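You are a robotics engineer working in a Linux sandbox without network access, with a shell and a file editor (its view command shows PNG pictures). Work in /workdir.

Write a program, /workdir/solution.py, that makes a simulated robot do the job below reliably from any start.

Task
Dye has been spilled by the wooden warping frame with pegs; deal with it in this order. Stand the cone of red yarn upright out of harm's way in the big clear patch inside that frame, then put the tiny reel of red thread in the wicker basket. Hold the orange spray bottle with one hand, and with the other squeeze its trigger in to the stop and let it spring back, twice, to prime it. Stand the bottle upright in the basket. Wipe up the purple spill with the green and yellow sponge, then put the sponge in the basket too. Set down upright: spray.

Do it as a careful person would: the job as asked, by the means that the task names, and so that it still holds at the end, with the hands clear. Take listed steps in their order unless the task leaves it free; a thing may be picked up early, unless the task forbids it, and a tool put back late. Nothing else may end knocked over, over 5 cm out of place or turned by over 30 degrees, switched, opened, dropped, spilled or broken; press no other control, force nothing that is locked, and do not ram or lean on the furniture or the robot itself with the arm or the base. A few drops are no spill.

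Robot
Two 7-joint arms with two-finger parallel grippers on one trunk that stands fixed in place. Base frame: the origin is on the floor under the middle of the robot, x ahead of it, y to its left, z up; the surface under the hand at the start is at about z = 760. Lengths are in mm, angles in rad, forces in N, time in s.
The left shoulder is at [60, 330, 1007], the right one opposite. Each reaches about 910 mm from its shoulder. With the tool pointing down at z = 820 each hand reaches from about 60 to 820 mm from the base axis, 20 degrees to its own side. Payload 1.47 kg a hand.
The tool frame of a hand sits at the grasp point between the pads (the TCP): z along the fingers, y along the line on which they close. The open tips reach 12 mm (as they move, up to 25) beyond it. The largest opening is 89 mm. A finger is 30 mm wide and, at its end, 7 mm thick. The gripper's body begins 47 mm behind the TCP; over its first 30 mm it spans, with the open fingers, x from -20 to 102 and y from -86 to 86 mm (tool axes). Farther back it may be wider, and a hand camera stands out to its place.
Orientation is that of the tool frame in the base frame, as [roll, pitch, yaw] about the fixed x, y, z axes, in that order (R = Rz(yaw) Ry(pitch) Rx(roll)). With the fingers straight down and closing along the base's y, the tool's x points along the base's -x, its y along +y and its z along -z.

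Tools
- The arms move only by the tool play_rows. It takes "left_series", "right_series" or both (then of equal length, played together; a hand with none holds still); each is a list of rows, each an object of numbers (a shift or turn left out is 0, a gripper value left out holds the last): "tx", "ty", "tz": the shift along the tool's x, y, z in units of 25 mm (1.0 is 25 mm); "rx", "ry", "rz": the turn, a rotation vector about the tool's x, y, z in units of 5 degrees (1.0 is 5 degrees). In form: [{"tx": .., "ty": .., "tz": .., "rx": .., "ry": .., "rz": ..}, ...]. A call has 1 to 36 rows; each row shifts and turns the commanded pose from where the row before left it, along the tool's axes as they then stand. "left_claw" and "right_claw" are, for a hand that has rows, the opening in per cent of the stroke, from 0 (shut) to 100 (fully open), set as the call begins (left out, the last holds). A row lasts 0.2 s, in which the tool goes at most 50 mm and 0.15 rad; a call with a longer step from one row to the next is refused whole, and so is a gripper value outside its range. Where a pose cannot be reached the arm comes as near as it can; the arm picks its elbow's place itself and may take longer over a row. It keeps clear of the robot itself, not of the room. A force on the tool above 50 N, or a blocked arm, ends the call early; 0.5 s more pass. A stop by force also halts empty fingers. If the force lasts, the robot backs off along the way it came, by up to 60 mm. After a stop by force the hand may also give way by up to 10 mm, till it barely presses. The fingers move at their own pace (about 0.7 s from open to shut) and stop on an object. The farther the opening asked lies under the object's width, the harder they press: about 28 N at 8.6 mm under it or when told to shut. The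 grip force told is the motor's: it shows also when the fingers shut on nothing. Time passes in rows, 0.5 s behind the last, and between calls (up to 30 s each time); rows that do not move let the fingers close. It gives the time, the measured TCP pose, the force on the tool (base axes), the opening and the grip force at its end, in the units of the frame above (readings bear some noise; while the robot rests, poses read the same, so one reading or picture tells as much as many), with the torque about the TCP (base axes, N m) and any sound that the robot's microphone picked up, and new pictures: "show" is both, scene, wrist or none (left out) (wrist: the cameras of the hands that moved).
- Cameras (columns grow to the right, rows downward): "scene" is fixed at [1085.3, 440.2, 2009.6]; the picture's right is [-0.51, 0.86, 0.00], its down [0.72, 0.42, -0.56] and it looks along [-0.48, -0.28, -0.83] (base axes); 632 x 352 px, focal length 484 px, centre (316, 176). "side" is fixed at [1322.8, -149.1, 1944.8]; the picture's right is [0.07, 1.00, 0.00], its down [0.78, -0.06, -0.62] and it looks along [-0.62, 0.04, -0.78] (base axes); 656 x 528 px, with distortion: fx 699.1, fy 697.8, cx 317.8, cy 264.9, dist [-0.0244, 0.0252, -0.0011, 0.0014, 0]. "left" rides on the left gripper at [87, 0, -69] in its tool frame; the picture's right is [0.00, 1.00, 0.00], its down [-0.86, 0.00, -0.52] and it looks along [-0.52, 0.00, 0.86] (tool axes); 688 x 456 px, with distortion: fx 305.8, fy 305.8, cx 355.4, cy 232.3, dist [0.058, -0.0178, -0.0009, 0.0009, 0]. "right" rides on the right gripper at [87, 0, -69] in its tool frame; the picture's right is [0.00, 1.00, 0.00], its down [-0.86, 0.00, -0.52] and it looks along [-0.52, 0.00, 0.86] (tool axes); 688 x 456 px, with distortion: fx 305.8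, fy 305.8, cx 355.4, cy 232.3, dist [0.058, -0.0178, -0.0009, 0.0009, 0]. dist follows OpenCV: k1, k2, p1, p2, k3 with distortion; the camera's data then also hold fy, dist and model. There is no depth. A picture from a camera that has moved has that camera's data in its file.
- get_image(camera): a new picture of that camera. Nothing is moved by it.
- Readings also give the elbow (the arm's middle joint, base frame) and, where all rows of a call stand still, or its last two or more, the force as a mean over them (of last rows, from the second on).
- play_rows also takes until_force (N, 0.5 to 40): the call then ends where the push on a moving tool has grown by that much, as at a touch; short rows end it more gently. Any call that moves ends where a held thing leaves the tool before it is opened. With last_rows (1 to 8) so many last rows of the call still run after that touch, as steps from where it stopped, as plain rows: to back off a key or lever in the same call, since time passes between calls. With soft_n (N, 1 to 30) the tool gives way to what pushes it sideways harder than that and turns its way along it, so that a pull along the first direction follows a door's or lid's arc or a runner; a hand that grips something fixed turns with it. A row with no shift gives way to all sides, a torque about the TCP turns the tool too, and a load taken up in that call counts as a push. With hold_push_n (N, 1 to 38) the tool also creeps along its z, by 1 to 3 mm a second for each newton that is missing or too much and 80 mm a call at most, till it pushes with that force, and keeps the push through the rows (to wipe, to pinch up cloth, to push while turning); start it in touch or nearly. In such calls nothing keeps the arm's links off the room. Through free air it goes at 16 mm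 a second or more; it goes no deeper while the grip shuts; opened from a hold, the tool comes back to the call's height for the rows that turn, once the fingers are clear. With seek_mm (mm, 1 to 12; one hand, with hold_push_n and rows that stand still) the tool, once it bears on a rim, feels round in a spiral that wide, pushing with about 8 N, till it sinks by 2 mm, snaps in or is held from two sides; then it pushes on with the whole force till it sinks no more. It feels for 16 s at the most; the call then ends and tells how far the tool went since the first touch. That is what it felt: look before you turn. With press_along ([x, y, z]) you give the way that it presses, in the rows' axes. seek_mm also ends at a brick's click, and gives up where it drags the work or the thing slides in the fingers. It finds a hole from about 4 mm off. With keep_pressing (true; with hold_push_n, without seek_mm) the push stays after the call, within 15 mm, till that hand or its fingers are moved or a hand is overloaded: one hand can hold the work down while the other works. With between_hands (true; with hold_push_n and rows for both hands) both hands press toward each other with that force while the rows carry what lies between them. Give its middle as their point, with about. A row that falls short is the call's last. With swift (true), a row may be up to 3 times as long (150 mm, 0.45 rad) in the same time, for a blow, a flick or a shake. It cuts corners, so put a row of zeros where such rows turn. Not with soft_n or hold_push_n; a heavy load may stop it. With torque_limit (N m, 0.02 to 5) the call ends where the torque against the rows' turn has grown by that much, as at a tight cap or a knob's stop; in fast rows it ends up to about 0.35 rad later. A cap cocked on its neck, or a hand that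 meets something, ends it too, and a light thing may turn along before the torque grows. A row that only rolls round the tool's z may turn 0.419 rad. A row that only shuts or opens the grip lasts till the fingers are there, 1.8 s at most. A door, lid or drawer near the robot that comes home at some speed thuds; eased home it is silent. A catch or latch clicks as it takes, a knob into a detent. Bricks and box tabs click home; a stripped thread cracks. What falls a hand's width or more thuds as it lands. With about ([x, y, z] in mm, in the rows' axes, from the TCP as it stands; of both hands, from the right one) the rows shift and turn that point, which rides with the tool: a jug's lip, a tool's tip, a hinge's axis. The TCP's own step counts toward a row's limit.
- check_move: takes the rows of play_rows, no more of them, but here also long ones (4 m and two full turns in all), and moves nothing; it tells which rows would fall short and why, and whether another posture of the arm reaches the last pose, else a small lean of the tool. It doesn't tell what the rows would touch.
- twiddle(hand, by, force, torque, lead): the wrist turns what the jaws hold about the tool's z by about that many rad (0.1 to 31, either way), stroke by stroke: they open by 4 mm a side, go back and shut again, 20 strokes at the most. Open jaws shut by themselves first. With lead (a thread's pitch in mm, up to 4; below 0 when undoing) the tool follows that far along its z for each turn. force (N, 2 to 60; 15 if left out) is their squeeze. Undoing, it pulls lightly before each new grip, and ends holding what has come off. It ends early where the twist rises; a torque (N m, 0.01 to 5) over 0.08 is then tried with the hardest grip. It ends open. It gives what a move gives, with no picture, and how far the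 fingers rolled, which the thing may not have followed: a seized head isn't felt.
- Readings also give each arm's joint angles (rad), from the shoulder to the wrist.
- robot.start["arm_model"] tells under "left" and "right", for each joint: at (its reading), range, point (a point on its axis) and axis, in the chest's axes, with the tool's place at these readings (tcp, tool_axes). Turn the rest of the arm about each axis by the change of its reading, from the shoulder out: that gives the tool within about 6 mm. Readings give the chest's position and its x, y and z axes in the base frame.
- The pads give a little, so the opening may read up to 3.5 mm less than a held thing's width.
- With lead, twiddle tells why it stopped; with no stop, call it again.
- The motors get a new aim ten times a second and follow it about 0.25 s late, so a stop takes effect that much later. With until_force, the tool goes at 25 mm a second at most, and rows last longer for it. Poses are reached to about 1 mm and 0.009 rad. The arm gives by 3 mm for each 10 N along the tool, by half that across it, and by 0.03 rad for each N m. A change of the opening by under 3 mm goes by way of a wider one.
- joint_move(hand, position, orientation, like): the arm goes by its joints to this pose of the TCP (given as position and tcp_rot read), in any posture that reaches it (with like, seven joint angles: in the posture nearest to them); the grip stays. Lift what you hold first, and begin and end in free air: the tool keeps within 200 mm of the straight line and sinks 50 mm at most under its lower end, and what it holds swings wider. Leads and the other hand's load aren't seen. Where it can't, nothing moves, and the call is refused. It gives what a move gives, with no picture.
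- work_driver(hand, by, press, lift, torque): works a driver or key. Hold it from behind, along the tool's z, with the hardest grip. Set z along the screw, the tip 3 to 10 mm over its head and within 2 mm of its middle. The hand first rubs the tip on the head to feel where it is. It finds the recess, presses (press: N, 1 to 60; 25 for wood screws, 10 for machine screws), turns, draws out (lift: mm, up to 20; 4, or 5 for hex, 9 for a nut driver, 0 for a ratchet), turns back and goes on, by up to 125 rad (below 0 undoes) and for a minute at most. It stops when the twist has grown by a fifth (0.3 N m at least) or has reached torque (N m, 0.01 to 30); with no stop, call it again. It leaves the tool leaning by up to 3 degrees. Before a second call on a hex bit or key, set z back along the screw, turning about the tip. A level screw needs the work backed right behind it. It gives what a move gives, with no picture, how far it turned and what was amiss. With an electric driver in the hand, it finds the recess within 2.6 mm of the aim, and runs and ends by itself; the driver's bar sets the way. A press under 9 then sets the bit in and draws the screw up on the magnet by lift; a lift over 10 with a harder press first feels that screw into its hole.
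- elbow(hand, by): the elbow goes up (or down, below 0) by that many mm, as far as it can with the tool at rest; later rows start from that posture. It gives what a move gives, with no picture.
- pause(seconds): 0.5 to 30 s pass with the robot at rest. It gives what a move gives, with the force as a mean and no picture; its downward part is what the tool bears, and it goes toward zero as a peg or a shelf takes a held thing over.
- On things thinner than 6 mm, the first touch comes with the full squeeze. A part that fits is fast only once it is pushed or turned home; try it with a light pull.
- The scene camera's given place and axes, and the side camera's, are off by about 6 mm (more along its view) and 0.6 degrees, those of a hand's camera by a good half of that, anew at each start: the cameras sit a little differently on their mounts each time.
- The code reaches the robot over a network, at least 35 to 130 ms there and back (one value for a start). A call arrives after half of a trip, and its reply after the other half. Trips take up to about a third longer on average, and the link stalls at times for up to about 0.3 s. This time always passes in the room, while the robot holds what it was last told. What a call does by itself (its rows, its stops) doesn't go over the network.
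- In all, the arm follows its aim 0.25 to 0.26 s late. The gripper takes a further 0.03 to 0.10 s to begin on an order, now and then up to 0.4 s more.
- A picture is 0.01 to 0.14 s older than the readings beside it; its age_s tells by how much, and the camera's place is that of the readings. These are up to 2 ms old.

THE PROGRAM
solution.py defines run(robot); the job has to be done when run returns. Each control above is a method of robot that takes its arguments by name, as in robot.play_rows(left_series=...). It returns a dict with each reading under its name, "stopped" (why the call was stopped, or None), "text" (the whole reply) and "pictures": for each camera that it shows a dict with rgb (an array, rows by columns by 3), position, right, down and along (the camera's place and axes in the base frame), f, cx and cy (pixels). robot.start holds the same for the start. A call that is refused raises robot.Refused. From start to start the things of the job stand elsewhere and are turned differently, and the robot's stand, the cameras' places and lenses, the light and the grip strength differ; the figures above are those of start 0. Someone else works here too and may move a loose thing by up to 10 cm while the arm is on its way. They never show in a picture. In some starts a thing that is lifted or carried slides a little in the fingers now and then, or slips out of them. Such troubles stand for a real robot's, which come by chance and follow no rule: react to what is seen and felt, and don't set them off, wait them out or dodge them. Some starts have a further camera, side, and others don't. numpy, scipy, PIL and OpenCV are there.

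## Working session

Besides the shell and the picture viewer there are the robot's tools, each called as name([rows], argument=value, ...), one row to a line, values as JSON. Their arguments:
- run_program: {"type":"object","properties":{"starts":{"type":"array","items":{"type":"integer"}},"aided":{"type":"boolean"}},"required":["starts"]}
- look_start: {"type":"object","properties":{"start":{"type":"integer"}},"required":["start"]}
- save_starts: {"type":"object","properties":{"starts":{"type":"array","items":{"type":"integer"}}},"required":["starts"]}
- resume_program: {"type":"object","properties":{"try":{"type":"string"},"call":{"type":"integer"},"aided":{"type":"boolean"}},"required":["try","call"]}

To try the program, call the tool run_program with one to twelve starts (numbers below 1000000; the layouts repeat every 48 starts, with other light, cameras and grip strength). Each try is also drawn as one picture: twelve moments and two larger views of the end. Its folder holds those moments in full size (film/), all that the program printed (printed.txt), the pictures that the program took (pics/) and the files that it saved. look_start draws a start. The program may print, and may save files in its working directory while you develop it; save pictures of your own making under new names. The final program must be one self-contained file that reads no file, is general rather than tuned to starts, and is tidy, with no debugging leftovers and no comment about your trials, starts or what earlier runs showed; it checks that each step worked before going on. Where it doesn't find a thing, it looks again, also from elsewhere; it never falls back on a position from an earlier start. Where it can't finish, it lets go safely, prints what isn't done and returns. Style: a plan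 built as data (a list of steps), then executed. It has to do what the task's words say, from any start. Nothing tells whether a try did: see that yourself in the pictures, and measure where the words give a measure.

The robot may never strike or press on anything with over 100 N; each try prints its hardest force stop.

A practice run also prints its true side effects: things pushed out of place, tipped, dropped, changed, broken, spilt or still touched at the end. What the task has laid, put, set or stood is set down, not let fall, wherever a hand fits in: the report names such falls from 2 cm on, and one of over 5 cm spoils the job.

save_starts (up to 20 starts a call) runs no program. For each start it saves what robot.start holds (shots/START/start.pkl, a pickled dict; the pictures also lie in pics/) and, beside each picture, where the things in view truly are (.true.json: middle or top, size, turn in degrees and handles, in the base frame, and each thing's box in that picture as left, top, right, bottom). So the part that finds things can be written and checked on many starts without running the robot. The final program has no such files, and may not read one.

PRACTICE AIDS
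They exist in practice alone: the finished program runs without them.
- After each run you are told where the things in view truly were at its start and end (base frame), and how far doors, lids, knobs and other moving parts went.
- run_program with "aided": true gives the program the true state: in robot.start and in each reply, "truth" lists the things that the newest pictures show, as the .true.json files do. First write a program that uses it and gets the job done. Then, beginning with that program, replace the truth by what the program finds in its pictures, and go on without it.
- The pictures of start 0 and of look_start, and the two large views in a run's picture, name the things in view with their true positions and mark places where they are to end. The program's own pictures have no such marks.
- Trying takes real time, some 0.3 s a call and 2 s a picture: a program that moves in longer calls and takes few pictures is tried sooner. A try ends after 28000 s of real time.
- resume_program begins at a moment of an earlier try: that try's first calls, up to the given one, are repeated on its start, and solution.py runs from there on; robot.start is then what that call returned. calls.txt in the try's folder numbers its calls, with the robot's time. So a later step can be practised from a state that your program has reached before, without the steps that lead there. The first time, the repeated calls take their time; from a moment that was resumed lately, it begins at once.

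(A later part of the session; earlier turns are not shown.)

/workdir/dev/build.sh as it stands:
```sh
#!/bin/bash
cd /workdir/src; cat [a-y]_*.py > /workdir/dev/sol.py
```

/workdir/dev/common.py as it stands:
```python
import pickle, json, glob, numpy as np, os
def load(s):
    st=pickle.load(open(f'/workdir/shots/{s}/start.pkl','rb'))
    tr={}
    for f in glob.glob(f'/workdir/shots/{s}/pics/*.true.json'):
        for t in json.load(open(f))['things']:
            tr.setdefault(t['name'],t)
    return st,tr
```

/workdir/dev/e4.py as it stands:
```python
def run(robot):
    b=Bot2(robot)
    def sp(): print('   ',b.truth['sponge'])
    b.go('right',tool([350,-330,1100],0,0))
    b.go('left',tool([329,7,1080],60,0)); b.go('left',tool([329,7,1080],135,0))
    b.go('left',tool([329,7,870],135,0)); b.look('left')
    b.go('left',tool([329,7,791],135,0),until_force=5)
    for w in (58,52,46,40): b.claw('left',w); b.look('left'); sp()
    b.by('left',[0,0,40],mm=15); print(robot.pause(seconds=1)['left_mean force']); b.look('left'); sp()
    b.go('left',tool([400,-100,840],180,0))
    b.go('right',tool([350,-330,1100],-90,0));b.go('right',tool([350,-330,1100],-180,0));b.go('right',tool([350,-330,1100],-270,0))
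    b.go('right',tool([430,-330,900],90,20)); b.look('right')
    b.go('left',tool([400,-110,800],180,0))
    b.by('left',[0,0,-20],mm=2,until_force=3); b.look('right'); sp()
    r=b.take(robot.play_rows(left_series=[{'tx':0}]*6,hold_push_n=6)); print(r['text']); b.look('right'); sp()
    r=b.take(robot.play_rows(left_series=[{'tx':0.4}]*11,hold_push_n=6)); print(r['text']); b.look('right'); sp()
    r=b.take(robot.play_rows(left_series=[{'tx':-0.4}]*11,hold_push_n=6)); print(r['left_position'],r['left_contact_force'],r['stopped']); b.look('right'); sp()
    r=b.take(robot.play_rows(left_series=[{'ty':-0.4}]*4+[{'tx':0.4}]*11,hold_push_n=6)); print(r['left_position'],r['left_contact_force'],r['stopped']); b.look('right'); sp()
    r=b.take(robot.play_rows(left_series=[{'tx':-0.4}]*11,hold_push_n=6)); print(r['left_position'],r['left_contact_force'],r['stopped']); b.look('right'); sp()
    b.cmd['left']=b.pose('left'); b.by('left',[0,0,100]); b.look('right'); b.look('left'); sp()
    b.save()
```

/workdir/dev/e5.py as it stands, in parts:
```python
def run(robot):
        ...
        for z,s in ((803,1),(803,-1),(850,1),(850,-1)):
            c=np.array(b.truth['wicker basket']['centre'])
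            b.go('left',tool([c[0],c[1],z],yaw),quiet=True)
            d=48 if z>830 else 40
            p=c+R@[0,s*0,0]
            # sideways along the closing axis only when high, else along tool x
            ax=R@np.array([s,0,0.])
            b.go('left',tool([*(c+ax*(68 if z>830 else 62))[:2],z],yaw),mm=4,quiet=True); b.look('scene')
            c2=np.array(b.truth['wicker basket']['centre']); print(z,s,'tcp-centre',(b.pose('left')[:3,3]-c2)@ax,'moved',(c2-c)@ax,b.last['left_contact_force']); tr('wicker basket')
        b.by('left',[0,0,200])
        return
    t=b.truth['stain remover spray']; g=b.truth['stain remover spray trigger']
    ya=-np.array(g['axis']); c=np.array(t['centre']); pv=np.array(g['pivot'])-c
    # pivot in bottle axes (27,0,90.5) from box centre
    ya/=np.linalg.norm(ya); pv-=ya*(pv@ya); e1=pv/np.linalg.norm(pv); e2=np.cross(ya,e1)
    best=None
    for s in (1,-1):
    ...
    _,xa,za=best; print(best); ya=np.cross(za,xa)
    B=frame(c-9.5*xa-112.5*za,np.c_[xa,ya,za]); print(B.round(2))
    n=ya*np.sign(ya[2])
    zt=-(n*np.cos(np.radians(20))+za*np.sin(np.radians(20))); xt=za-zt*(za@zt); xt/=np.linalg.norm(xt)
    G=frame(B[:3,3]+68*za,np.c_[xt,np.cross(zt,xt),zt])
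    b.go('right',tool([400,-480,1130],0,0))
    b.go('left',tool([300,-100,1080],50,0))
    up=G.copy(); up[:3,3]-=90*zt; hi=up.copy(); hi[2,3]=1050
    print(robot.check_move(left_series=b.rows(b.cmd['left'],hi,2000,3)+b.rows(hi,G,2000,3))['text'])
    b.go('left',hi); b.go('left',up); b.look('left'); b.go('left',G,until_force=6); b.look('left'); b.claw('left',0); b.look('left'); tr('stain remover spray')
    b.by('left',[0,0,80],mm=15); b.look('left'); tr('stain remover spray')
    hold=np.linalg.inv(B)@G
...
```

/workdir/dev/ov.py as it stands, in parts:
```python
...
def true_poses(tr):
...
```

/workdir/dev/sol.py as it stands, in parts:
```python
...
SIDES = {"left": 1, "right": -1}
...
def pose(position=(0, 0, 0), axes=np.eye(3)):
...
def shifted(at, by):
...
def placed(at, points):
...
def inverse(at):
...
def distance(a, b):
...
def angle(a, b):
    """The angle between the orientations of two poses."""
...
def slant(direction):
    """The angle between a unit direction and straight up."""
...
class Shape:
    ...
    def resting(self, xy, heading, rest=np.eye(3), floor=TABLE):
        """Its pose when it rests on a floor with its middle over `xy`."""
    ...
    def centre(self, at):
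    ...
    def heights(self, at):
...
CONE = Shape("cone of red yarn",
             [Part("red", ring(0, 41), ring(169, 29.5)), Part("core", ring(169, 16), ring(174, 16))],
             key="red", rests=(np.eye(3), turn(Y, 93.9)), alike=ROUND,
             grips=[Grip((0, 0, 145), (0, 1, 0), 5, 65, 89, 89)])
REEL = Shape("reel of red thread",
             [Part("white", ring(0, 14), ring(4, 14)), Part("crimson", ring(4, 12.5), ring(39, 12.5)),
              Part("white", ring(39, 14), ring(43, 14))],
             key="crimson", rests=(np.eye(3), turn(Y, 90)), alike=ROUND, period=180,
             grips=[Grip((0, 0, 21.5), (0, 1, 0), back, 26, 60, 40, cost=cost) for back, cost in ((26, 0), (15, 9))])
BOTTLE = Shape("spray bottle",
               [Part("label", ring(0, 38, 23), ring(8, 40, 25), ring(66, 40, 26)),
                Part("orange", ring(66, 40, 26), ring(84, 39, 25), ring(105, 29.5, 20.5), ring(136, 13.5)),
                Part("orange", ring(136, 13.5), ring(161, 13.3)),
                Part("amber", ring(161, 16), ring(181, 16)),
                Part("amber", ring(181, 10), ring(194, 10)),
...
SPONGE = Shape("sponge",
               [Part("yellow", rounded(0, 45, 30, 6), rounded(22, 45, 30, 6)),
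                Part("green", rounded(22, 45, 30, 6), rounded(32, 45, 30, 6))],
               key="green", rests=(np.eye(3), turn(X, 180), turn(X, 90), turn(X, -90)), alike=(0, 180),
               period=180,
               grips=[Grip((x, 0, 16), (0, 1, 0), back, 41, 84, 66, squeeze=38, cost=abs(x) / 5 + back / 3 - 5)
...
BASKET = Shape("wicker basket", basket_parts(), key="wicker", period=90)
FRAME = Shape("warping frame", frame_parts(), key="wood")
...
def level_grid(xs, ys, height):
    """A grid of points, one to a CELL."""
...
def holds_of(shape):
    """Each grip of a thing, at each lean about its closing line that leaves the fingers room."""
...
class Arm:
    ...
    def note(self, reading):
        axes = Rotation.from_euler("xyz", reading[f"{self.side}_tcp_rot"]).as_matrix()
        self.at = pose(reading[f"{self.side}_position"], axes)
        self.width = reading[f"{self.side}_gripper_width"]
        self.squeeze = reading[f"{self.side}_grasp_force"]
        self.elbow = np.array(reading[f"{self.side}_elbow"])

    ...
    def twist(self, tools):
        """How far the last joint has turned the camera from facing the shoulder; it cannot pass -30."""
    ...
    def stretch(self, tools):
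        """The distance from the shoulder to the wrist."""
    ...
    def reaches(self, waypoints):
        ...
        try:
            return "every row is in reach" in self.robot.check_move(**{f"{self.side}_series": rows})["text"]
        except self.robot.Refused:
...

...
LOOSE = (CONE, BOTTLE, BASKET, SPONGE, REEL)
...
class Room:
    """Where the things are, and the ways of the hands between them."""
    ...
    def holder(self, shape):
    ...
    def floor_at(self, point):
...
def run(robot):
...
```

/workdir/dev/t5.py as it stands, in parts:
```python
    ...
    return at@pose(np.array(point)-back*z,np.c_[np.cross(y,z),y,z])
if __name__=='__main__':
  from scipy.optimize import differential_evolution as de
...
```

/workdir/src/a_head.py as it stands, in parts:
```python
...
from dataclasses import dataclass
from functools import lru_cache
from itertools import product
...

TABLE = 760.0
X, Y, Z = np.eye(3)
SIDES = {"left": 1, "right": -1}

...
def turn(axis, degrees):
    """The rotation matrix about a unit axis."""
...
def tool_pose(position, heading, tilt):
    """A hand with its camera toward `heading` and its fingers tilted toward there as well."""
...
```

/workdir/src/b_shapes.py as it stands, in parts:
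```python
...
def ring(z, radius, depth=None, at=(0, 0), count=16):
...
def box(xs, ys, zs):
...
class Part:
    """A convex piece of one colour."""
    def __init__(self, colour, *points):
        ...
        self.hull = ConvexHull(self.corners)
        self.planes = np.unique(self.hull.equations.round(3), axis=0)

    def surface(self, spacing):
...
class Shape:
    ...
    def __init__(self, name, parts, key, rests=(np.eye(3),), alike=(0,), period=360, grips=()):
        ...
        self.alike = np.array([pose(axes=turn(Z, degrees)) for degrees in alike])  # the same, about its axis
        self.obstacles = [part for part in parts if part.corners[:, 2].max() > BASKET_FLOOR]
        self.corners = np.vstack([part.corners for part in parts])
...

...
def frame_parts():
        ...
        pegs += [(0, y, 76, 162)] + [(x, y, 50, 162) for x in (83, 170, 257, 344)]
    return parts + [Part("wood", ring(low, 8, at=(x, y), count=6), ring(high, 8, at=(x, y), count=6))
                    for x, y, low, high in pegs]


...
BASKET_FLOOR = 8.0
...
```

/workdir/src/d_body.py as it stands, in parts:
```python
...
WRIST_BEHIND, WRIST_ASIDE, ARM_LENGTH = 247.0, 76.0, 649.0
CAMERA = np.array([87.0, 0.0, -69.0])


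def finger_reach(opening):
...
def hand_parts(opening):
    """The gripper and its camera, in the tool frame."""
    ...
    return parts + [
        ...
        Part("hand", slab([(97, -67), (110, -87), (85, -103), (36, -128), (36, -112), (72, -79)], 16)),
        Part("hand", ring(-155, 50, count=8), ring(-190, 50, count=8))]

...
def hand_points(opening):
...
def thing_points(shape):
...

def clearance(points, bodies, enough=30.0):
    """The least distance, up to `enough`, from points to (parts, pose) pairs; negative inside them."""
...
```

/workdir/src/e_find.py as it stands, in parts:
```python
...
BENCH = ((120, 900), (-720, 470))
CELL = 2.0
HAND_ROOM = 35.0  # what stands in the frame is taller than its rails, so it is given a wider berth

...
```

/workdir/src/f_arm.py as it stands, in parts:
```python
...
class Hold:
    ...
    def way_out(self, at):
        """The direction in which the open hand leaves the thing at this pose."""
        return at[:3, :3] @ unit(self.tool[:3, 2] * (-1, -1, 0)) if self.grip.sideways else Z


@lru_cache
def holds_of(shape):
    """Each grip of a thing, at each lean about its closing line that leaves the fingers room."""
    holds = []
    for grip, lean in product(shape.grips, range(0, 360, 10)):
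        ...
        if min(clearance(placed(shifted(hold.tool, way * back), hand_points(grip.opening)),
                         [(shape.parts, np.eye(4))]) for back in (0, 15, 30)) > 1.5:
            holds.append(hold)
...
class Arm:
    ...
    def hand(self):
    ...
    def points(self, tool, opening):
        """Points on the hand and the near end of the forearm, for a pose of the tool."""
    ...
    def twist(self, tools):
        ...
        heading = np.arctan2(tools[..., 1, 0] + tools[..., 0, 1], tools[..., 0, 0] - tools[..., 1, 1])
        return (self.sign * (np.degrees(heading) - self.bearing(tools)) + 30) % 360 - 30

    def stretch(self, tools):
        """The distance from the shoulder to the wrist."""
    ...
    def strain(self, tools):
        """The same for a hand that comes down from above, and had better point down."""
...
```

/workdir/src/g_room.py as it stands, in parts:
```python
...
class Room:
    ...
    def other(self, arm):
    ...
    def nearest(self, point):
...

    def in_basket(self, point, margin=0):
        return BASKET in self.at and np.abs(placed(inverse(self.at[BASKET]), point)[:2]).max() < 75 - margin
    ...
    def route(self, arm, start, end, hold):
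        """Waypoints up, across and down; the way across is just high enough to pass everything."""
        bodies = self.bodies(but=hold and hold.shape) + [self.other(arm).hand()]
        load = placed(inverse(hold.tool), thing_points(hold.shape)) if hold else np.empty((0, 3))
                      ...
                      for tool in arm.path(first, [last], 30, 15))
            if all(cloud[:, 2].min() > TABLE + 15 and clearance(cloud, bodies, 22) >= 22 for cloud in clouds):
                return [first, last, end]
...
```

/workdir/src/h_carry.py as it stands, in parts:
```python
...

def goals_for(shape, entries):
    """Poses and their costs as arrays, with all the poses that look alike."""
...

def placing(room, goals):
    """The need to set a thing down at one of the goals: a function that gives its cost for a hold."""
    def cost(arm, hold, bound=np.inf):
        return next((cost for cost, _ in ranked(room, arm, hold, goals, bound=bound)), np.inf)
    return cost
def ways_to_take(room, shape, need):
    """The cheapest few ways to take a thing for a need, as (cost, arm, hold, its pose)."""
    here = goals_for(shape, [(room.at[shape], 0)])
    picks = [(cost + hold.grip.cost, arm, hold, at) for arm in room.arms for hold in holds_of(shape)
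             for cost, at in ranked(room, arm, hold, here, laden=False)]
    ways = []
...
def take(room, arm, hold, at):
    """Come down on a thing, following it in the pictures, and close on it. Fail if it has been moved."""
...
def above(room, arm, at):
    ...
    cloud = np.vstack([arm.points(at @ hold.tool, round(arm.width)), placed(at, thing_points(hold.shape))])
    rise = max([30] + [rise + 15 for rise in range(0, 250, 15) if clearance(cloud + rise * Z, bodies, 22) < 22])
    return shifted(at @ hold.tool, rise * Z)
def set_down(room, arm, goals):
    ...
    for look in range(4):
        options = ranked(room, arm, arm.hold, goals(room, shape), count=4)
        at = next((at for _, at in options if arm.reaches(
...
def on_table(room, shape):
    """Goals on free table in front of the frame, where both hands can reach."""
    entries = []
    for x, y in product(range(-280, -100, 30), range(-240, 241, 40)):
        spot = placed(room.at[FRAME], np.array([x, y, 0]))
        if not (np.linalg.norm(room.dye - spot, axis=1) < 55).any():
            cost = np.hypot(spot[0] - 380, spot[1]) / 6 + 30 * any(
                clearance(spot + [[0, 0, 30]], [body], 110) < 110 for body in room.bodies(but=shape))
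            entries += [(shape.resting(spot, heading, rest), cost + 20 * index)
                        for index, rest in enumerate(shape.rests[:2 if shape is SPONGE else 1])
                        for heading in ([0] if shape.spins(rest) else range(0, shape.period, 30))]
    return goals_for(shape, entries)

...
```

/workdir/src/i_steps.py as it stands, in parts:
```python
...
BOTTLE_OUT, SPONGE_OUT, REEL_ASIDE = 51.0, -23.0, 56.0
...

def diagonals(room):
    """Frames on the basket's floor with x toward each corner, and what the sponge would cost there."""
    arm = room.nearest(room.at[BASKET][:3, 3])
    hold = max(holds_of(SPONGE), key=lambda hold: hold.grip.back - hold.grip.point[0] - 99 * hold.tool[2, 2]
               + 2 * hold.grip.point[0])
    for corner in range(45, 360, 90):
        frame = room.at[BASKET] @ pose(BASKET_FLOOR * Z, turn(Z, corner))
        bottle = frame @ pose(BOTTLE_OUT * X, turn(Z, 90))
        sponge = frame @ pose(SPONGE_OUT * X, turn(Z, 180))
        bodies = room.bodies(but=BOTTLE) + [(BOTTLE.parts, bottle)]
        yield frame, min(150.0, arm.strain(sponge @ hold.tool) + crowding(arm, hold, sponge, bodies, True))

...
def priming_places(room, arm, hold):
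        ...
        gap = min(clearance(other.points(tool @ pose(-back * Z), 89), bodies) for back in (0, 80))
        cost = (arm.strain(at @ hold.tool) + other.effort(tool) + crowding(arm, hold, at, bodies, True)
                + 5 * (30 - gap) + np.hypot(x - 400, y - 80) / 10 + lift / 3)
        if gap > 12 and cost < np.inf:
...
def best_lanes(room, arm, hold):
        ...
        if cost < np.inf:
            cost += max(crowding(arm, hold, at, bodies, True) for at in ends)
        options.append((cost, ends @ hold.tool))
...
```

```bash
cd /workdir/dev; cat > mock.py <<'EOF'
import sol, sys, time
from sol import *
from ov import true_poses
from common import load
class Mock:
    class Refused(Exception): pass
    def __init__(s,n):
        st,tr=load(n); s.start=st; s.T=true_poses(tr); s.log=[]
        if BOTTLE not in s.T: s.T[BOTTLE]=BOTTLE.resting(np.array([259.,-203]),float(sys.argv[3]) if len(sys.argv)>3 else -50,BOTTLE.rests[1])
        s.at={h:pose(st[h+'_position'],Rotation.from_euler('xyz',st[h+'_tcp_rot']).as_matrix()) for h in SIDES}
        s.w={h:89. for h in SIDES}; s.held={h:None for h in SIDES}; s.calls=0; s.rowsn=0; s.pics=0; s.mingap=99
        F=s.T[FRAME]; g=level_grid((-185,-115),(-110,-10),0).reshape(-1,3); s.dye=placed(F,g)
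    def reply(s,stopped=None):
        r={'stopped':stopped}
        for h in SIDES:
            r[h+'_position']=s.at[h][:3,3]; r[h+'_tcp_rot']=Rotation.from_matrix(s.at[h][:3,:3]).as_euler('xyz'); r[h+'_gripper_width']=s.w[h]
            r[h+'_grasp_force']=20 if s.held[h] else 0; r[h+'_elbow']=[100,SIDES[h]*330,1300]; r[h+'_contact_force']=[0,0,0]; r[h+'_mean force']=[0,0,0]
        return r
    def check_move(s,**k): s.calls+=1; return {'text':'every row is in reach'}
    def pause(s,**k): return s.reply()
    def play_rows(s,until_force=None,hold_push_n=None,**k):
        s.calls+=1
        h='left' if 'left_series' in k else 'right'
        assert len(k[h+'_series'])<=36
        if h+'_claw' in k:
            w=k[h+'_claw']*.89
            if s.held[h] and w>s.w[h]+3: s.log.append(f'{h[0]} puts {s.held[h][0].name[:4]}'); s.held[h]=None
            if not s.held[h]:
                s.w[h]=w
                o='left' if h=='right' else 'right'
                if w<39:
                    if s.held[o]: s.w[h]=52
                    else:
                        for shape in (CONE,REEL,BOTTLE,SPONGE):
                            for hold in holds_of(shape):
                                for a in s.T[shape]@shape.alike@hold.tool:
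                                    if distance(a,s.at[h])<2 and angle(a,s.at[h])<2 and not s.held[h]:
                                        s.held[h]=(shape,inverse(s.at[h])@s.T[shape]); s.w[h]=hold.grip.width
                                        s.log.append(f'{h[0]} takes {shape.name[:4]}({slant(-s.at[h][:3,2]):.0f},{hold.grip.point[0]},{hold.grip.back})')
        for r in k[h+'_series']:
            s.rowsn+=1
            t=np.array([r.get(a,0) for a in('tx','ty','tz')])*25; rv=np.radians([r.get(a,0)*5 for a in('rx','ry','rz')])
            assert np.linalg.norm(t)<=50 and np.linalg.norm(rv)<=.15,(t,rv)
            s.at[h]=s.at[h]@pose(t,Rotation.from_rotvec(rv).as_matrix())
            arm=s.room.arms[h=='right']; tw=arm.twist(s.at[h]); 
            if not -12<tw<315 or arm.stretch(s.at[h])>645: s.log.append(f'!!{h} twist {tw:.0f} stretch {arm.stretch(s.at[h]):.0f} at {s.at[h][:3,3].round()}')
            if s.held[h]:
                shape,rel=s.held[h]; s.T[shape]=s.at[h]@rel
                under=s.room.floor_at(shape.centre(s.T[shape]))-shape.heights(s.T[shape]).min()
                if until_force and under>0:
                    s.at[h]=shifted(s.at[h],under*Z); s.T[shape]=s.at[h]@rel
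                    return s.reply('stopped: as was asked')
                if hold_push_n: s.dye=s.dye[:0]
        return s.reply()
def look(room,*cams,pictures=None):
    m=room.robot; m.room=room; m.pics+=len(cams); room.seen=set()
    for shape in LOOSE:
        if not room.holder(shape): room.at[shape]=m.T[shape]; room.seen.add(shape)
    return []
Room.look=look; Room.view=lambda *a:None
def go(n):
    m=Mock(n)
    sol.search_frame=lambda v:m.T[FRAME]; sol.settle=lambda sh,at,*a,**k:(at,1); sol.fit=sol.settle; sol.quality=lambda *a:1
    sol.clear_patch=lambda f,v:(placed(f,np.array([124,92,0.])),100); sol.spill_in=lambda r,v:m.dye
    t=time.time(); run(m)
    B=inverse(m.T[BASKET])
    print(n,f'{time.time()-t:.0f}s calls',m.calls,'rows',m.rowsn,'pics',m.pics,', '.join(x for x in m.log[:40] if 'puts' not in x),[(B@m.T[x])[:3,3].round().tolist() for x in (REEL,BOTTLE,SPONGE)],flush=True)
if __name__=='__main__':
    for n in range(int(sys.argv[1]),int(sys.argv[2])): go(n)
EOF
timeout 500 python3 mock.py 0 6 2>&1 | cut -c1-700
```

```text
/workdir/dev/sol.py:685: UserWarning: Gimbal lock detected. Setting third angle to zero since it is not possible to uniquely determine all angles.
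  reply = self.robot.play_rows(**{f"{self.side}_series": rows}, **options)
/workdir/dev/sol.py:1204: UserWarning: Gimbal lock detected. Setting third angle to zero since it is not possible to uniquely determine all angles.
  room.robot.pause(seconds=1.0)
Traceback (most recent call last):
  File "/workdir/dev/mock.py", line 69, in <module>
    for n in range(int(sys.argv[1]),int(sys.argv[2])): go(n)
                                                       ~~^^^
  File "/workdir/dev/mock.py", line 65, in go
    t=time.time(); run(m)
                   ~~~^^^
  File "/workdir/dev/sol.py", line 1314, in run
    if not carry_out(room, *step):
           ~~~~~~~~~^^^^^^^^^^^^^
  File "/workdir/dev/sol.py", line 1303, in carry_out
    action(room, *details)
    ~~~~~~^^^^^^^^^^^^^^^^
  File "/workdir/dev/sol.py", line 1257, in wipe
    arm = fetch(room, shape, need)
  File "/workdir/dev/sol.py", line 1042, in fetch
    take_for(room, shape, need) or take_for(room, shape, placing(room, on_table(room, shape)))
    ~~~~~~~~^^^^^^^^^^^^^^^^^^^
  File "/workdir/dev/sol.py", line 1048, in take_for
    for _, arm, hold, at in ways_to_take(room, shape, need):
                            ~~~~~~~~~~~~^^^^^^^^^^^^^^^^^^^
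  File "/workdir/dev/sol.py", line 943, in ways_to_take
    if cost < bound and (later := need(arm, hold, bound - cost)) < np.inf:
                                  ~~~~^^^^^^^^^^^^^^^^^^^^^^^^^
  File "/workdir/dev/sol.py", line 1253, in need
    cost = best_lanes(room, arm, hold)[0]
           ~~~~~~~~~~^^^^^^^^^^^^^^^^^
  File "/workdir/dev/sol.py", line 1227, in best_lanes
    rest, bodies = SPONGE.rests[hold.tool[2, 2] > 0], room.bodies(but=SPONGE)
                   ~~~~~~~~~~~~^^^^^^^^^^^^^^^^^^^^^
TypeError: tuple indices must be integers or slices, not numpy.bool
```

```bash
cd /workdir/dev; wc -l ../src/*; sed -i 's/SPONGE.rests\[hold.tool\[2, 2\] > 0\]/SPONGE.rests[int(hold.tool[2, 2] > 0)]/' ../src/i_steps.py; ./build.sh; sed -i 's/^import sol, sys, time/import sol, sys, time, warnings; warnings.simplefilter("ignore")/' mock.py; (timeout 550 python3 mock.py 0 12 > /tmp/a.txt 2>&1 & timeout 550 python3 mock.py 12 24 > /tmp/b.txt 2>&1; wait); cat /tmp/a.txt /tmp/b.txt | cut -c1-600
```

```text
   75 ../src/a_head.py
  150 ../src/b_shapes.py
  189 ../src/c_vision.py
   54 ../src/d_body.py
   84 ../src/e_find.py
  173 ../src/f_arm.py
  157 ../src/g_room.py
  174 ../src/h_carry.py
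  217 ../src/i_steps.py
   47 ../src/j_plan.py
 1320 total
The job is done.
0 307s calls 137 rows 1193 pics 42 l takes cone(40,0,5), r takes reel(30,0,26), r takes spra(0,0,7), l takes spra(30,0,7), r takes spon(10,0,16), r takes spon(10,15,25), !!right twist 65 stretch 645 at [ 349.  252. 1100.] [[-40.0, 40.0, 8.0], [36.0, 36.0, 8.0], [-13.0, -19.0, 8.0]]
The job is done.
12 296s calls 118 rows 1072 pics 37 l takes cone(30,0,5), l takes reel(20,0,26), l takes spra(30,0,7), r takes spon(10,0,16), l takes spon(20,0,25) [[-40.0, -40.0, 8.0], [-36.0, 36.0, 8.0], [24.0, -18.0, 43.0]]
The job is done.
13 223s calls 102 rows 957 pics 32 l takes cone(40,0,5), l takes reel(30,0,26), l takes spra(30,0,7), r takes spon(0,0,25), !!right twist 91 stretch 646 at [ 334.  232. 1100.] [[40.0, -40.0, 8.0], [36.0, 36.0, 8.0], [-21.0, -21.0, 15.0]]
```

```bash
cd /workdir/src; python3 - <<'EOF'
s=open('d_body.py').read()
a=s.index('def clearance')
s=s[:a]+'''@lru_cache(maxsize=16)
def distances(parts):
    """How far the cells of a grid lie from some parts, up to FAR; and where the grid begins."""
    corners = np.vstack([part.corners for part in parts])
    first = corners.min(0) - FAR - 2 * CELL
    field = np.full(((corners.max(0) + FAR - first) / CELL).astype(int) + 3, FAR, np.float32)
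    for part in parts:
        low, high = (((part.middle + side * (part.half + FAR) - first) / CELL).astype(int) for side in (-1, 1))
        x, y, z = np.ix_(*[np.float32(start + CELL * np.arange(a, b)) for start, a, b in zip(first, low, high)])
        outside = reduce(np.maximum, (a * x + b * y + d + c * z for a, b, c, d in np.float32(part.planes)))
        window = tuple(map(slice, low, high))
        field[window] = np.minimum(field[window], outside)
    return field, first


def clearance(points, bodies):
    """The least distance, up to FAR, from points to (parts, pose) pairs; negative inside them."""
    least = FAR
    for parts, at in bodies:
        field, first = distances(parts)
        cells = at[:3, :3].T @ points.T - (at[:3, 3] @ at[:3, :3] + first - CELL / 2)[:, None]
        cells = np.ravel_multi_index((cells / CELL).astype(int), field.shape, mode="clip")
        least = min(least, float(field.take(cells).min()))
    return least


'''
s=s.replace("CAMERA = np.array([87.0, 0.0, -69.0])\n","CAMERA = np.array([87.0, 0.0, -69.0])\nFAR = 30.0  # a gap that is wide enough for anything\n")
s=s.replace("    return parts + [\n        Part(\"hand\", box((-25","    return (\n        *parts,\n        Part(\"hand\", box((-25").replace("ring(-190, 50, count=8))]","ring(-190, 50, count=8)))")
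open('d_body.py','w').write(s)

s=open('a_head.py').read()
s=s.replace("import lru_cache","import lru_cache, reduce").replace("TABLE = 760.0\n","TABLE = 760.0\nCELL = 2.0  # the spacing of grids\n")
open('a_head.py','w').write(s)
s=open('e_find.py').read().replace("CELL = 2.0\n",""); open('e_find.py','w').write(s)

s=open('b_shapes.py').read()
s=s.replace("        self.planes = np.unique(self.hull.equations.round(3), axis=0)\n",
"""        bounds = [np.c_[side * np.eye(3), -side * self.middle - self.half] for side in (1, -1)]
        self.planes = np.unique(np.vstack([self.hull.equations, *bounds]).round(3), axis=0)
""")
s=s.replace("self.obstacles = [part for part in parts if part.corners[:, 2].max() > BASKET_FLOOR]","self.obstacles = tuple(part for part in parts if part.corners[:, 2].max() > BASKET_FLOOR)")
open('b_shapes.py','w').write(s)

s=open('f_arm.py').read()
s=s.replace("[(shape.parts, np.eye(4))])","[(shape.obstacles, np.eye(4))])")
open('f_arm.py','w').write(s)

s=open('g_room.py').read()
s=s.replace("clearance(cloud, bodies, 22) >= 22","clearance(cloud, bodies) > 22").replace("[self.other(arm).hand()]","[(hand_parts(89), self.other(arm).at)]")
open('g_room.py','w').write(s)

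s=open('h_carry.py').read()
a=s.index('RISES = '); b=s.index('def placing')
s=s[:a]+'''RELAY_COST = 130.0


def crowding(points, bodies, way=Z, spare=0.0):
    """What it costs that points come near things, here and on their way out."""
    gap = clearance(points, bodies) + spare
    if 2.5 <= gap:
        gap = min(gap, clearance(np.vstack([points + back * way for back in (35, 75, 120, 170)]), bodies) + spare)
    return max(25 - gap, 0) ** 2 / 8 if 2.5 <= gap else np.inf


def goals_for(room, shape, entries):
    """Those of some (pose, cost) pairs at which a thing has room, and all that look alike, as arrays."""
    bodies = room.bodies(but=shape)
    costs = np.array([cost + crowding(placed(at, thing_points(shape)), bodies, spare=3) / 2 for at, cost in entries])
    poses = np.array([at for at, _ in entries])[costs < np.inf, None] @ shape.alike
    return poses.reshape(-1, 4, 4), np.repeat(costs[costs < np.inf], len(shape.alike))


def ranked(room, arm, hold, goals, opening, count=1, bound=np.inf):
    """The few goals that cost least to come to with a hold, as (cost, pose)."""
    poses, costs = goals
    costs = costs + arm.strain(poses @ hold.tool)
    bodies = room.bodies(but=hold.shape)
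    found = []
    for index in np.argsort(costs)[:150]:
        if costs[index] >= bound:
            break
        at = poses[index]
        cost = costs[index] + crowding(arm.points(at @ hold.tool, opening), bodies, hold.way_out(at))
        if cost < bound and hold.clears_floor(at):
            found = sorted([*found, (cost, at)], key=lambda entry: entry[0])[:count]
            bound = found[-1][0] if len(found) == count else bound
    return found


'''+s[b:]
s=s.replace("ranked(room, arm, hold, goals, bound=bound))","ranked(room, arm, hold, goals, hold.grip.loose, bound=bound))")
s=s.replace("here = goals_for(shape, [(room.at[shape], 0)])","here = room.at[shape] @ shape.alike, np.zeros(len(shape.alike))")
s=s.replace("ranked(room, arm, hold, here, laden=False)","ranked(room, arm, hold, here, hold.grip.opening)")
s=s.replace("goals(room, shape), count=4)","goals(room, shape), arm.hold.grip.loose, count=4)")
s=s.replace("clearance(cloud + rise * Z, bodies, 22) < 22","clearance(cloud + rise * Z, bodies) < 22")
s=s.replace('''            cost = np.hypot(spot[0] - 380, spot[1]) / 6 + 30 * any(
                clearance(spot + [[0, 0, 30]], [body], 110) < 110 for body in room.bodies(but=shape))
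''','''            cost = np.hypot(spot[0] - 380, spot[1]) / 6 + FAR - clearance(spot + ring(30, 75), bodies)
''').replace("    entries = []\n    for x, y in product(range(-280, -100, 30), range(-240, 241, 40)):","    entries, bodies = [], room.bodies(but=shape)\n    for x, y in product(range(-280, -100, 40), range(-200, 241, 40)):")
s=s.replace("return goals_for(shape, entries)","return goals_for(room, shape, entries)")
open('h_carry.py','w').write(s)

s=open('f_arm.py').read()
s=s.replace('''if self.grip.sideways else Z

''','''if self.grip.sideways else Z

    def clears_floor(self, at):
        tips = placed(at @ self.tool, hand_points(round(self.grip.width)))
        return tips[:, 2].min() > self.shape.heights(at).min() + 3

''')
open('f_arm.py','w').write(s)

s=open('i_steps.py').read()
s=s.replace("goals_for(shape,","goals_for(room, shape,")
a=s.index('def diagonals'); b=s.index('def in_basket')
s=s[:a]+'''def diagonals(room):
    """Frames on the basket's floor with x toward each corner, and what the sponge would cost with the bottle there."""
    arm = room.nearest(room.at[BASKET][:3, 3])
    for corner in range(45, 360, 90):
        frame = room.at[BASKET] @ pose(BASKET_FLOOR * Z, turn(Z, corner))
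        bodies = room.bodies(but=BOTTLE) + [(BOTTLE.obstacles, frame @ pose(BOTTLE_OUT * X, turn(Z, 90)))]
        tool = frame @ tool_pose((SPONGE_OUT - 15, 0, 50), 180, 0)
        yield frame, min(150.0, arm.strain(tool) + crowding(arm.points(tool, 66), bodies))


'''+s[b:]
s=s.replace("+ crowding(arm, hold, at, bodies, True)\n","+ crowding(placed(at, thing_points(BOTTLE)), bodies)\n")
s=s.replace("cost += max(crowding(arm, hold, at, bodies, True) for at in ends)","""cost += crowding(np.vstack([np.vstack([arm.points(at @ hold.tool, 41), placed(at, SPONGE.corners)])
                                        for at in ends[[0, 1, -2, -1]]]), bodies)""")
open('i_steps.py','w').write(s)
EOF
cd ../dev; ./build.sh; timeout 500 python3 -m cProfile -s cumtime mock.py 12 13 2>&1 | cut -c1-400 | head -40
```

```text
The job is done.
12 9s calls 102 rows 969 pics 32 l takes cone(30,0,5), l takes reel(20,0,26), l takes spra(30,0,7), l takes spon(10,15,25) [[-40.0, -40.0, 8.0], [36.0, -36.0, 8.0], [-13.0, 19.0, 8.0]]
         3052908 function calls (3033111 primitive calls) in 10.137 seconds

   Ordered by: cumulative time

   ncalls  tottime  percall  cumtime  percall filename:lineno(function)
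    382/1    0.005    0.000   10.139   10.139 {built-in method builtins.exec}
        1    0.000    0.000   10.139   10.139 mock.py:1(<module>)
        1    0.000    0.000    9.422    9.422 mock.py:61(go)
        1    0.000    0.000    9.416    9.416 sol.py:1320(run)
        7    0.000    0.000    9.407    1.344 sol.py:1308(carry_out)
        6    0.000    0.000    6.760    1.127 sol.py:1042(fetch)
        4    0.000    0.000    6.548    1.637 sol.py:1058(take_for)
        4    0.003    0.001    6.032    1.508 sol.py:948(ways_to_take)
    27939    4.185    0.000    5.779    0.000 sol.py:475(clearance)
    20888    0.178    0.000    5.270    0.000 sol.py:908(crowding)
      907    0.083    0.000    4.341    0.005 sol.py:924(ranked)
        1    0.000    0.000    4.264    4.264 sol.py:1253(wipe)
        4    0.000    0.000    3.980    0.995 sol.py:1152(put)
       93    0.001    0.000    3.657    0.039 sol.py:1262(need)
      169    0.002    0.000    3.371    0.020 sol.py:943(cost)
       56    0.003    0.000    1.797    0.032 __init__.py:1(<module>)
       94    0.027    0.000    1.665    0.018 sol.py:1234(best_lanes)
       11    0.017    0.002    1.591    0.145 sol.py:1090(in_basket)
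       14    0.010    0.001    1.375    0.098 sol.py:916(goals_for)
        4    0.001    0.000    1.243    0.311 sol.py:999(set_down)
    16541    0.194    0.000    1.166    0.000 sol.py:635(points)
        1    0.000    0.000    0.768    0.768 sol.py:1184(prime)
    472/2    0.003    0.000    0.716    0.358 <frozen importlib._bootstrap>:1349(_find_and_load)
    471/2    0.002    0.000    0.716    0.358 <frozen importlib._bootstrap>:1304(_find_and_load_unlocked)
    451/2    0.002    0.000    0.716    0.358 <frozen importlib._bootstrap>:911(_load_unlocked)
    366/2    0.001    0.000    0.716    0.358 <frozen importlib._bootstrap_external>:1017(exec_module)
   1111/6    0.007    0.000    0.715    0.119 <frozen importlib._bootstrap>:480(_call_with_frames_removed)
        1    0.000    0.000    0.689    0.689 sol.py:1(<module>)
       27    0.000    0.000    0.647    0.024 sol.py:893(travel)
       39    0.001    0.000    0.622    0.016 sol.py:879(route)
      101    0.000    0.000    0.570    0.006 {built-in method builtins.all}
      737    0.002    0.000    0.569    0.001 sol.py:889(<genexpr>)
   135165    0.550    0.000    0.550    0.000 {method 'take' of 'numpy.ndarray' objects}
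```

```bash
cd /workdir/dev; (timeout 550 python3 mock.py 0 24 > /tmp/a.txt 2>&1 & timeout 550 python3 mock.py 24 48 > /tmp/b.txt 2>&1; wait); cat /tmp/a.txt /tmp/b.txt | grep -v "job is done" | sed 's/ takes//g; s/\.0//g' | cut -c1-330
```

```text
0 13s calls 119 rows 1052 pics 37 l cone(40,0,5), r reel(30,0,26), r spra(0,0,7), l spra(40,0,7), l spon(10,15,25) [[-40, 40, 8], [-36, -36, 8], [19, 13, 8]]
put the sponge in the basket: the sponge could not be taken
put the sponge in the basket: the sponge could not be taken
put the sponge in the basket: the sponge could not be taken
put the sponge in the basket: the sponge could not be taken
put the sponge in the basket: the sponge could not be taken
Not done: put the sponge in the basket
1 135s calls 837 rows 6552 pics 247 l cone(40,0,5), l reel(20,0,26), r spra(0,0,7), l spra(10,0,7), r spon(30,15,25), l spon(0,0,16), l spon(0,0,16), l spon(0,0,16), l spon(0,0,16), l spon(0,0,16), l spon(0,0,16), l spon(0,0,16), l spon(0,0,16), l spon(0,0,16), l spon(0,0,16), l spon(0,0,16), l spon(0,0,16), l spon(0,0,16), l sp
2 11s calls 136 rows 1132 pics 42 !!right twist 180 stretch 645 at [ 706. -168. 1158.], l cone(40,0,5), r reel(30,0,26), r spra(20,0,7), l spra(20,0,7), r spon(10,0,16), l spon(0,0,25) [[-40, 40, 8], [-36, -36, 8], [21, 21, 15]]
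3 12s calls 136 rows 1110 pics 42 l cone(40,0,5), r reel(30,0,26), r spra(0,0,7), l spra(10,0,7), r spon(0,0,16), l spon(0,0,25) [[-40, -40, 8], [36, -36, 8], [-21, 21, 15]]
4 10s calls 120 rows 1093 pics 37 l cone(30,0,5), l reel(20,0,26), r spra(20,0,7), l spra(10,0,7), l spon(0,0,25) [[40, 40, 8], [36, -36, 8], [-21, 21, 15]]
prime the spray bottle: the spray bottle could not be taken
prime the spray bottle: the spray bottle could not be taken
prime the spray bottle: the spray bottle could not be taken
prime the spray bottle: the spray bottle could not be taken
prime the spray bottle: the spray bottle could not be taken
Not done: prime the spray bottle; stand the spray bottle in the basket; wipe up the spill; put the sponge in the basket
5 15s calls 56 rows 425 pics 30 l cone(20,0,5), r reel(40,0,26) [[-40, -40, 8], [-101, 420, 32], [-5, 258, -0]]
6 10s calls 101 rows 938 pics 32 r cone(30,0,5), l reel(20,0,26), l spra(50,0,7), r spon(0,0,25) [[-40, -40, 8], [36, -36, 8], [-21, 21, 15]]
7 11s calls 120 rows 1031 pics 37 l cone(40,0,5), r reel(30,0,26), l spra(40,0,7), r spon(0,0,16), l spon(0,0,25) [[-40, 40, 8], [-36, -36, 8], [21, 21, 15]]
prime the spray bottle: the spray bottle could not be taken
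prime the spray bottle: the spray bottle could not be taken
prime the spray bottle: the spray bottle could not be taken
prime the spray bottle: the spray bottle could not be taken
prime the spray bottle: the spray bottle could not be taken
Not done: prime the spray bottle; stand the spray bottle in the basket; wipe up the spill; put the sponge in the basket
8 38s calls 682 rows 2551 pics 228 !!right twist 180 stretch 647 at [ 706. -168. 1161.], l cone(40,0,5), l reel(40,0,26), r spra(0,0,7), r spra(0,0,7), r spra(0,0,7), r spra(0,0,7), r spra(0,0,7), r spra(0,0,7), r spra(0,0,7), r spra(0,0,7), r spra(0,0,7), r spra(0,0,7), r spra(0,0,7), r spra(0,0,7), r spra(0,0,7), r spra(0,0,7)
9 11s calls 137 rows 1141 pics 42 !!right twist 180 stretch 651 at [ 706. -168. 1168.], l cone(40,0,5), l reel(20,0,26), r spra(10,0,7), l spra(10,0,7), r spon(10,0,16), l spon(0,0,25) [[40, 40, 7], [36, -36, 7], [-21, 21, 15]]
10 10s calls 120 rows 1112 pics 37 l cone(30,0,5), l reel(40,0,26), r spra(0,0,7), l spra(10,0,7), l spon(10,15,25) [[-40, 40, 8], [36, 36, 8], [-13, -19, 8]]
11 10s calls 120 rows 1078 pics 37 l cone(40,0,5), l reel(20,0,26), l spra(40,0,7), r spon(10,0,16), l spon(0,0,25) [[40, -40, 8], [-36, -36, 8], [21, 21, 15]]
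12 8s calls 102 rows 969 pics 32 l cone(30,0,5), l reel(20,0,26), l spra(30,0,7), l spon(10,15,25) [[-40, -40, 8], [36, -36, 8], [-13, 19, 8]]
13 8s calls 101 rows 931 pics 32 l cone(40,0,5), l reel(20,0,26), l spra(30,0,7), r spon(0,0,25), !!right twist 265 stretch 647 at [ 388.  204. 1100.] [[40, -40, 8], [-36, -36, 8], [21, 21, 15]]
14 10s calls 119 rows 1089 pics 37 l cone(30,0,5), l reel(20,0,26), r spra(0,0,7), l spra(10,0,7), l spon(10,0,25) [[-40, 40, 8], [36, 36, 8], [-18, -18, 22]]
15 7s calls 102 rows 1001 pics 32 l cone(40,0,5), l reel(20,0,26), l spra(50,0,7), l spon(10,15,25) [[40, 40, 8], [-36, 36, 8], [13, -19, 8]]
16 10s calls 103 rows 952 pics 32 l cone(30,0,5), l reel(30,0,26), l spra(30,0,7), l spon(0,0,25) [[40, -40, 8], [-36, -36, 8], [21, 21, 15]]
put the sponge in the basket: the sponge could not be taken
put the sponge in the basket: the sponge could not be taken
put the sponge in the basket: the sponge could not be taken
put the sponge in the basket: the sponge could not be taken
put the sponge in the basket: the sponge could not be taken
Not done: put the sponge in the basket
17 153s calls 796 rows 4822 pics 247 !!right twist 180 stretch 651 at [ 706. -168. 1168.], l cone(40,0,5), l reel(20,0,26), r spra(0,0,7), l spra(40,0,7), r spon(10,0,16), r spon(0,0,16), r spon(0,0,16), r spon(0,0,16), r spon(0,0,16), r spon(0,0,16), r spon(0,0,16), r spon(0,0,16), r spon(0,0,16), r spon(0,0,16), r spon(0,0,16)
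18 10s calls 103 rows 973 pics 32 l cone(30,0,5), r reel(30,0,26), l spra(50,0,7), l spon(0,0,25) [[-40, 40, 8], [-36, -36, 8], [21, 21, 15]]
19 8s calls 120 rows 1077 pics 37 !!right twist 180 stretch 651 at [ 706. -168. 1168.], l cone(40,0,5), l reel(40,0,26), l spra(30,0,7), r spon(10,0,16), l spon(0,0,25) [[-40, -40, 8], [-36, 36, 8], [21, -21, 15]]
20 8s calls 101 rows 939 pics 32 r cone(40,0,5), l reel(20,0,26), l spra(40,0,7), r spon(0,0,25), !!right twist 271 stretch 655 at [ 426.  189. 1100.] [[40, -40, 8], [36, 36, 8], [-21, -21, 15]]
21 8s calls 103 rows 1003 pics 32 l cone(20,0,5), r reel(30,0,26), l spra(50,0,7), l spon(0,0,25) [[-40, -40, 8], [36, -36, 8], [-21, 21, 15]]
22 10s calls 103 rows 921 pics 32 r cone(30,0,5), r reel(30,0,26), !!left twist 175 stretch 645 at [ 320. -353. 1340.], !!left twist 167 stretch 667 at [ 319. -392. 1340.], !!left twist 158 stretch 692 at [ 318. -431. 1340.], !!left twist 150 stretch 722 at [ 316. -470. 1340.], !!left twist 150 stretch 702 at [ 316. -470. 1303.]
23 11s calls 119 rows 1077 pics 37 l cone(20,0,5), l reel(20,0,26), r spra(0,0,7), l spra(10,0,7), l spon(0,0,25) [[40, 40, 8], [36, -36, 8], [-21, 21, 15]]
24 12s calls 102 rows 1003 pics 32 l cone(40,0,5), l reel(20,0,26), l spra(50,0,7), l spon(10,15,25) [[40, 40, 8], [-36, 36, 8], [13, -19, 8]]
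25 10s calls 122 rows 1050 pics 37 r cone(40,0,5), l reel(30,0,26), r spra(0,0,7), l spra(40,0,7), r spon(0,0,25) [[-40, -40, 8], [36, -36, 8], [-21, 21, 22]]
26 13s calls 102 rows 976 pics 32 l cone(20,0,5), l reel(20,0,26), l spra(20,0,7), l spon(0,0,25) [[40, -40, 8], [36, 36, 8], [-21, -21, 15]]
27 9s calls 118 rows 1055 pics 37 l cone(40,0,5), r reel(20,0,26), r spra(0,0,7), l spra(10,0,7), r spon(0,0,25) [[-40, 40, 8], [-36, -36, 8], [21, 21, 15]]
28 11s calls 123 rows 1114 pics 37 l cone(40,0,5), l reel(40,0,26), l spra(40,0,7), r spon(10,0,16), l spon(0,0,25) [[40, 40, 8], [36, -36, 8], [-21, 21, 15]]
29 15s calls 136 rows 1115 pics 42 r cone(40,0,5), l reel(20,0,26), r spra(0,0,7), l spra(10,0,7), r spon(0,0,16), l spon(0,0,25) [[40, -40, 8], [-36, -36, 8], [21, 21, 15]]
30 9s calls 116 rows 969 pics 37 r cone(40,0,5), r reel(20,0,26), r spra(0,0,7), l spra(0,0,7), r spon(0,0,25) [[-40, -40, 8], [36, -36, 8], [-21, 21, 15]]
31 10s calls 102 rows 951 pics 32 l cone(30,0,5), r reel(30,0,26), l spra(30,0,7), r spon(0,0,25), !!right twist 260 stretch 650 at [ 354.  249. 1065.], !!right twist 260 stretch 667 at [ 354.  249. 1100.] [[40, 40, 8], [-36, 36, 8], [21, -21, 15]]
32 7s calls 102 rows 962 pics 32 l cone(40,0,5), l reel(20,0,26), l spra(70,0,7), r spon(0,0,25), !!right twist 293 stretch 655 at [ 426.  191. 1100.] [[-40, -40, 8], [36, -36, 8], [-21, 21, 15]]
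33 8s calls 103 rows 1022 pics 32 l cone(30,0,5), r reel(20,0,26), l spra(30,0,7), l spon(10,15,25) [[-40, 40, 8], [-36, -36, 8], [19, 13, 8]]
34 9s calls 118 rows 987 pics 37 l cone(40,0,5), r reel(40,0,26), r spra(20,0,7), l spra(20,0,7), r spon(0,0,25), !!right twist 284 stretch 647 at [ 401.  196. 1100.] [[40, -40, 8], [36, 36, 8], [-21, -21, 15]]
35 9s calls 102 rows 989 pics 32 l cone(40,0,5), l reel(20,0,26), l spra(60,0,7), r spon(0,0,25), !!right twist 271 stretch 650 at [ 379.  212. 1100.] [[40, 40, 8], [36, -36, 8], [-21, 21, 15]]
36 12s calls 120 rows 1095 pics 37 l cone(40,0,5), l reel(20,0,26), l spra(30,0,7), r spon(10,0,16), l spon(0,0,25) [[40, 40, 8], [36, -36, 8], [-21, 21, 15]]
37 16s calls 121 rows 1055 pics 37 l cone(30,0,5), l reel(20,0,26), r spra(0,0,7), l spra(10,0,7), l spon(10,15,25) [[40, -40, 8], [36, 36, 8], [-19, -13, 8]]
put the sponge in the basket: the sponge could not be taken
put the sponge in the basket: the sponge could not be taken
put the sponge in the basket: the sponge could not be taken
put the sponge in the basket: the sponge could not be taken
put the sponge in the basket: the sponge could not be taken
Not done: put the sponge in the basket
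38 126s calls 822 rows 6480 pics 242 l cone(20,0,5), r reel(40,0,26), l spra(0,0,7), r spon(0,0,16), r spon(0,0,16), r spon(0,0,16), r spon(0,0,16), r spon(0,0,16), r spon(0,0,16), r spon(0,0,16), r spon(0,0,16), r spon(0,0,16), r spon(0,0,16), r spon(0,0,16), r spon(0,0,16), r spon(0,0,16), r spon(0,0,16), r spon(0,0,16), r spo
39 11s calls 102 rows 944 pics 32 l cone(30,0,5), r reel(20,0,26), l spra(60,0,7), r spon(0,0,25) [[40, 40, 8], [-36, 36, 8], [21, -21, 15]]
40 10s calls 103 rows 992 pics 32 l cone(40,0,5), l reel(40,0,26), l spra(50,0,7), r spon(0,0,25), !!right twist 285 stretch 650 at [ 373.  239. 1065.], !!right twist 285 stretch 667 at [ 373.  239. 1100.] [[40, 40, 8], [36, -36, 8], [-21, 21, 15]]
41 8s calls 103 rows 1007 pics 32 l cone(40,0,5), r reel(40,0,26), l spra(70,0,7), l spon(10,15,25) [[-40, -40, 8], [36, -36, 8], [-13, 19, 8]]
42 9s calls 120 rows 1093 pics 37 l cone(40,0,5), l reel(20,0,26), r spra(0,0,7), l spra(10,0,7), r spon(0,0,25) [[40, 40, 8], [36, -36, 8], [-21, 21, 15]]
43 12s calls 102 rows 1006 pics 32 l cone(30,0,5), r reel(20,0,26), l spra(50,0,7), l spon(0,0,25) [[40, 40, 8], [-36, 36, 8], [21, -21, 15]]
44 12s calls 118 rows 1005 pics 37 l cone(40,0,5), r reel(20,0,26), r spra(0,0,7), l spra(10,0,7), r spon(0,0,25) [[40, 40, 8], [-36, 36, 8], [21, -21, 15]]
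put the sponge in the basket: the sponge could not be taken
put the sponge in the basket: the sponge could not be taken
put the sponge in the basket: the sponge could not be taken
put the sponge in the basket: the sponge could not be taken
put the sponge in the basket: the sponge could not be taken
Not done: put the sponge in the basket
45 149s calls 780 rows 4799 pics 242 l cone(40,0,5), l reel(20,0,26), l spra(60,0,7), r spon(10,0,16), r spon(0,0,16), r spon(0,0,16), r spon(0,0,16), r spon(0,0,16), r spon(0,0,16), r spon(0,0,16), r spon(0,0,16), r spon(0,0,16), r spon(0,0,16), r spon(0,0,16), r spon(0,0,16), r spon(0,0,16), r spon(0,0,16), r spon(0,0,16), r s
46 12s calls 104 rows 981 pics 32 l cone(20,0,5), r reel(40,0,26), l spra(10,0,7), l spon(0,-15,25) [[40, -40, 8], [36, 36, 8], [-16, -16, 22]]
47 8s calls 119 rows 981 pics 37 l cone(40,0,5), l reel(20,0,26), r spra(0,0,7), l spra(30,0,7), r spon(0,0,25), !!right twist 286 stretch 659 at [ 417.  201. 1100.] [[40, -40, 8], [36, 36, 8], [-21, -21, 15]]
```

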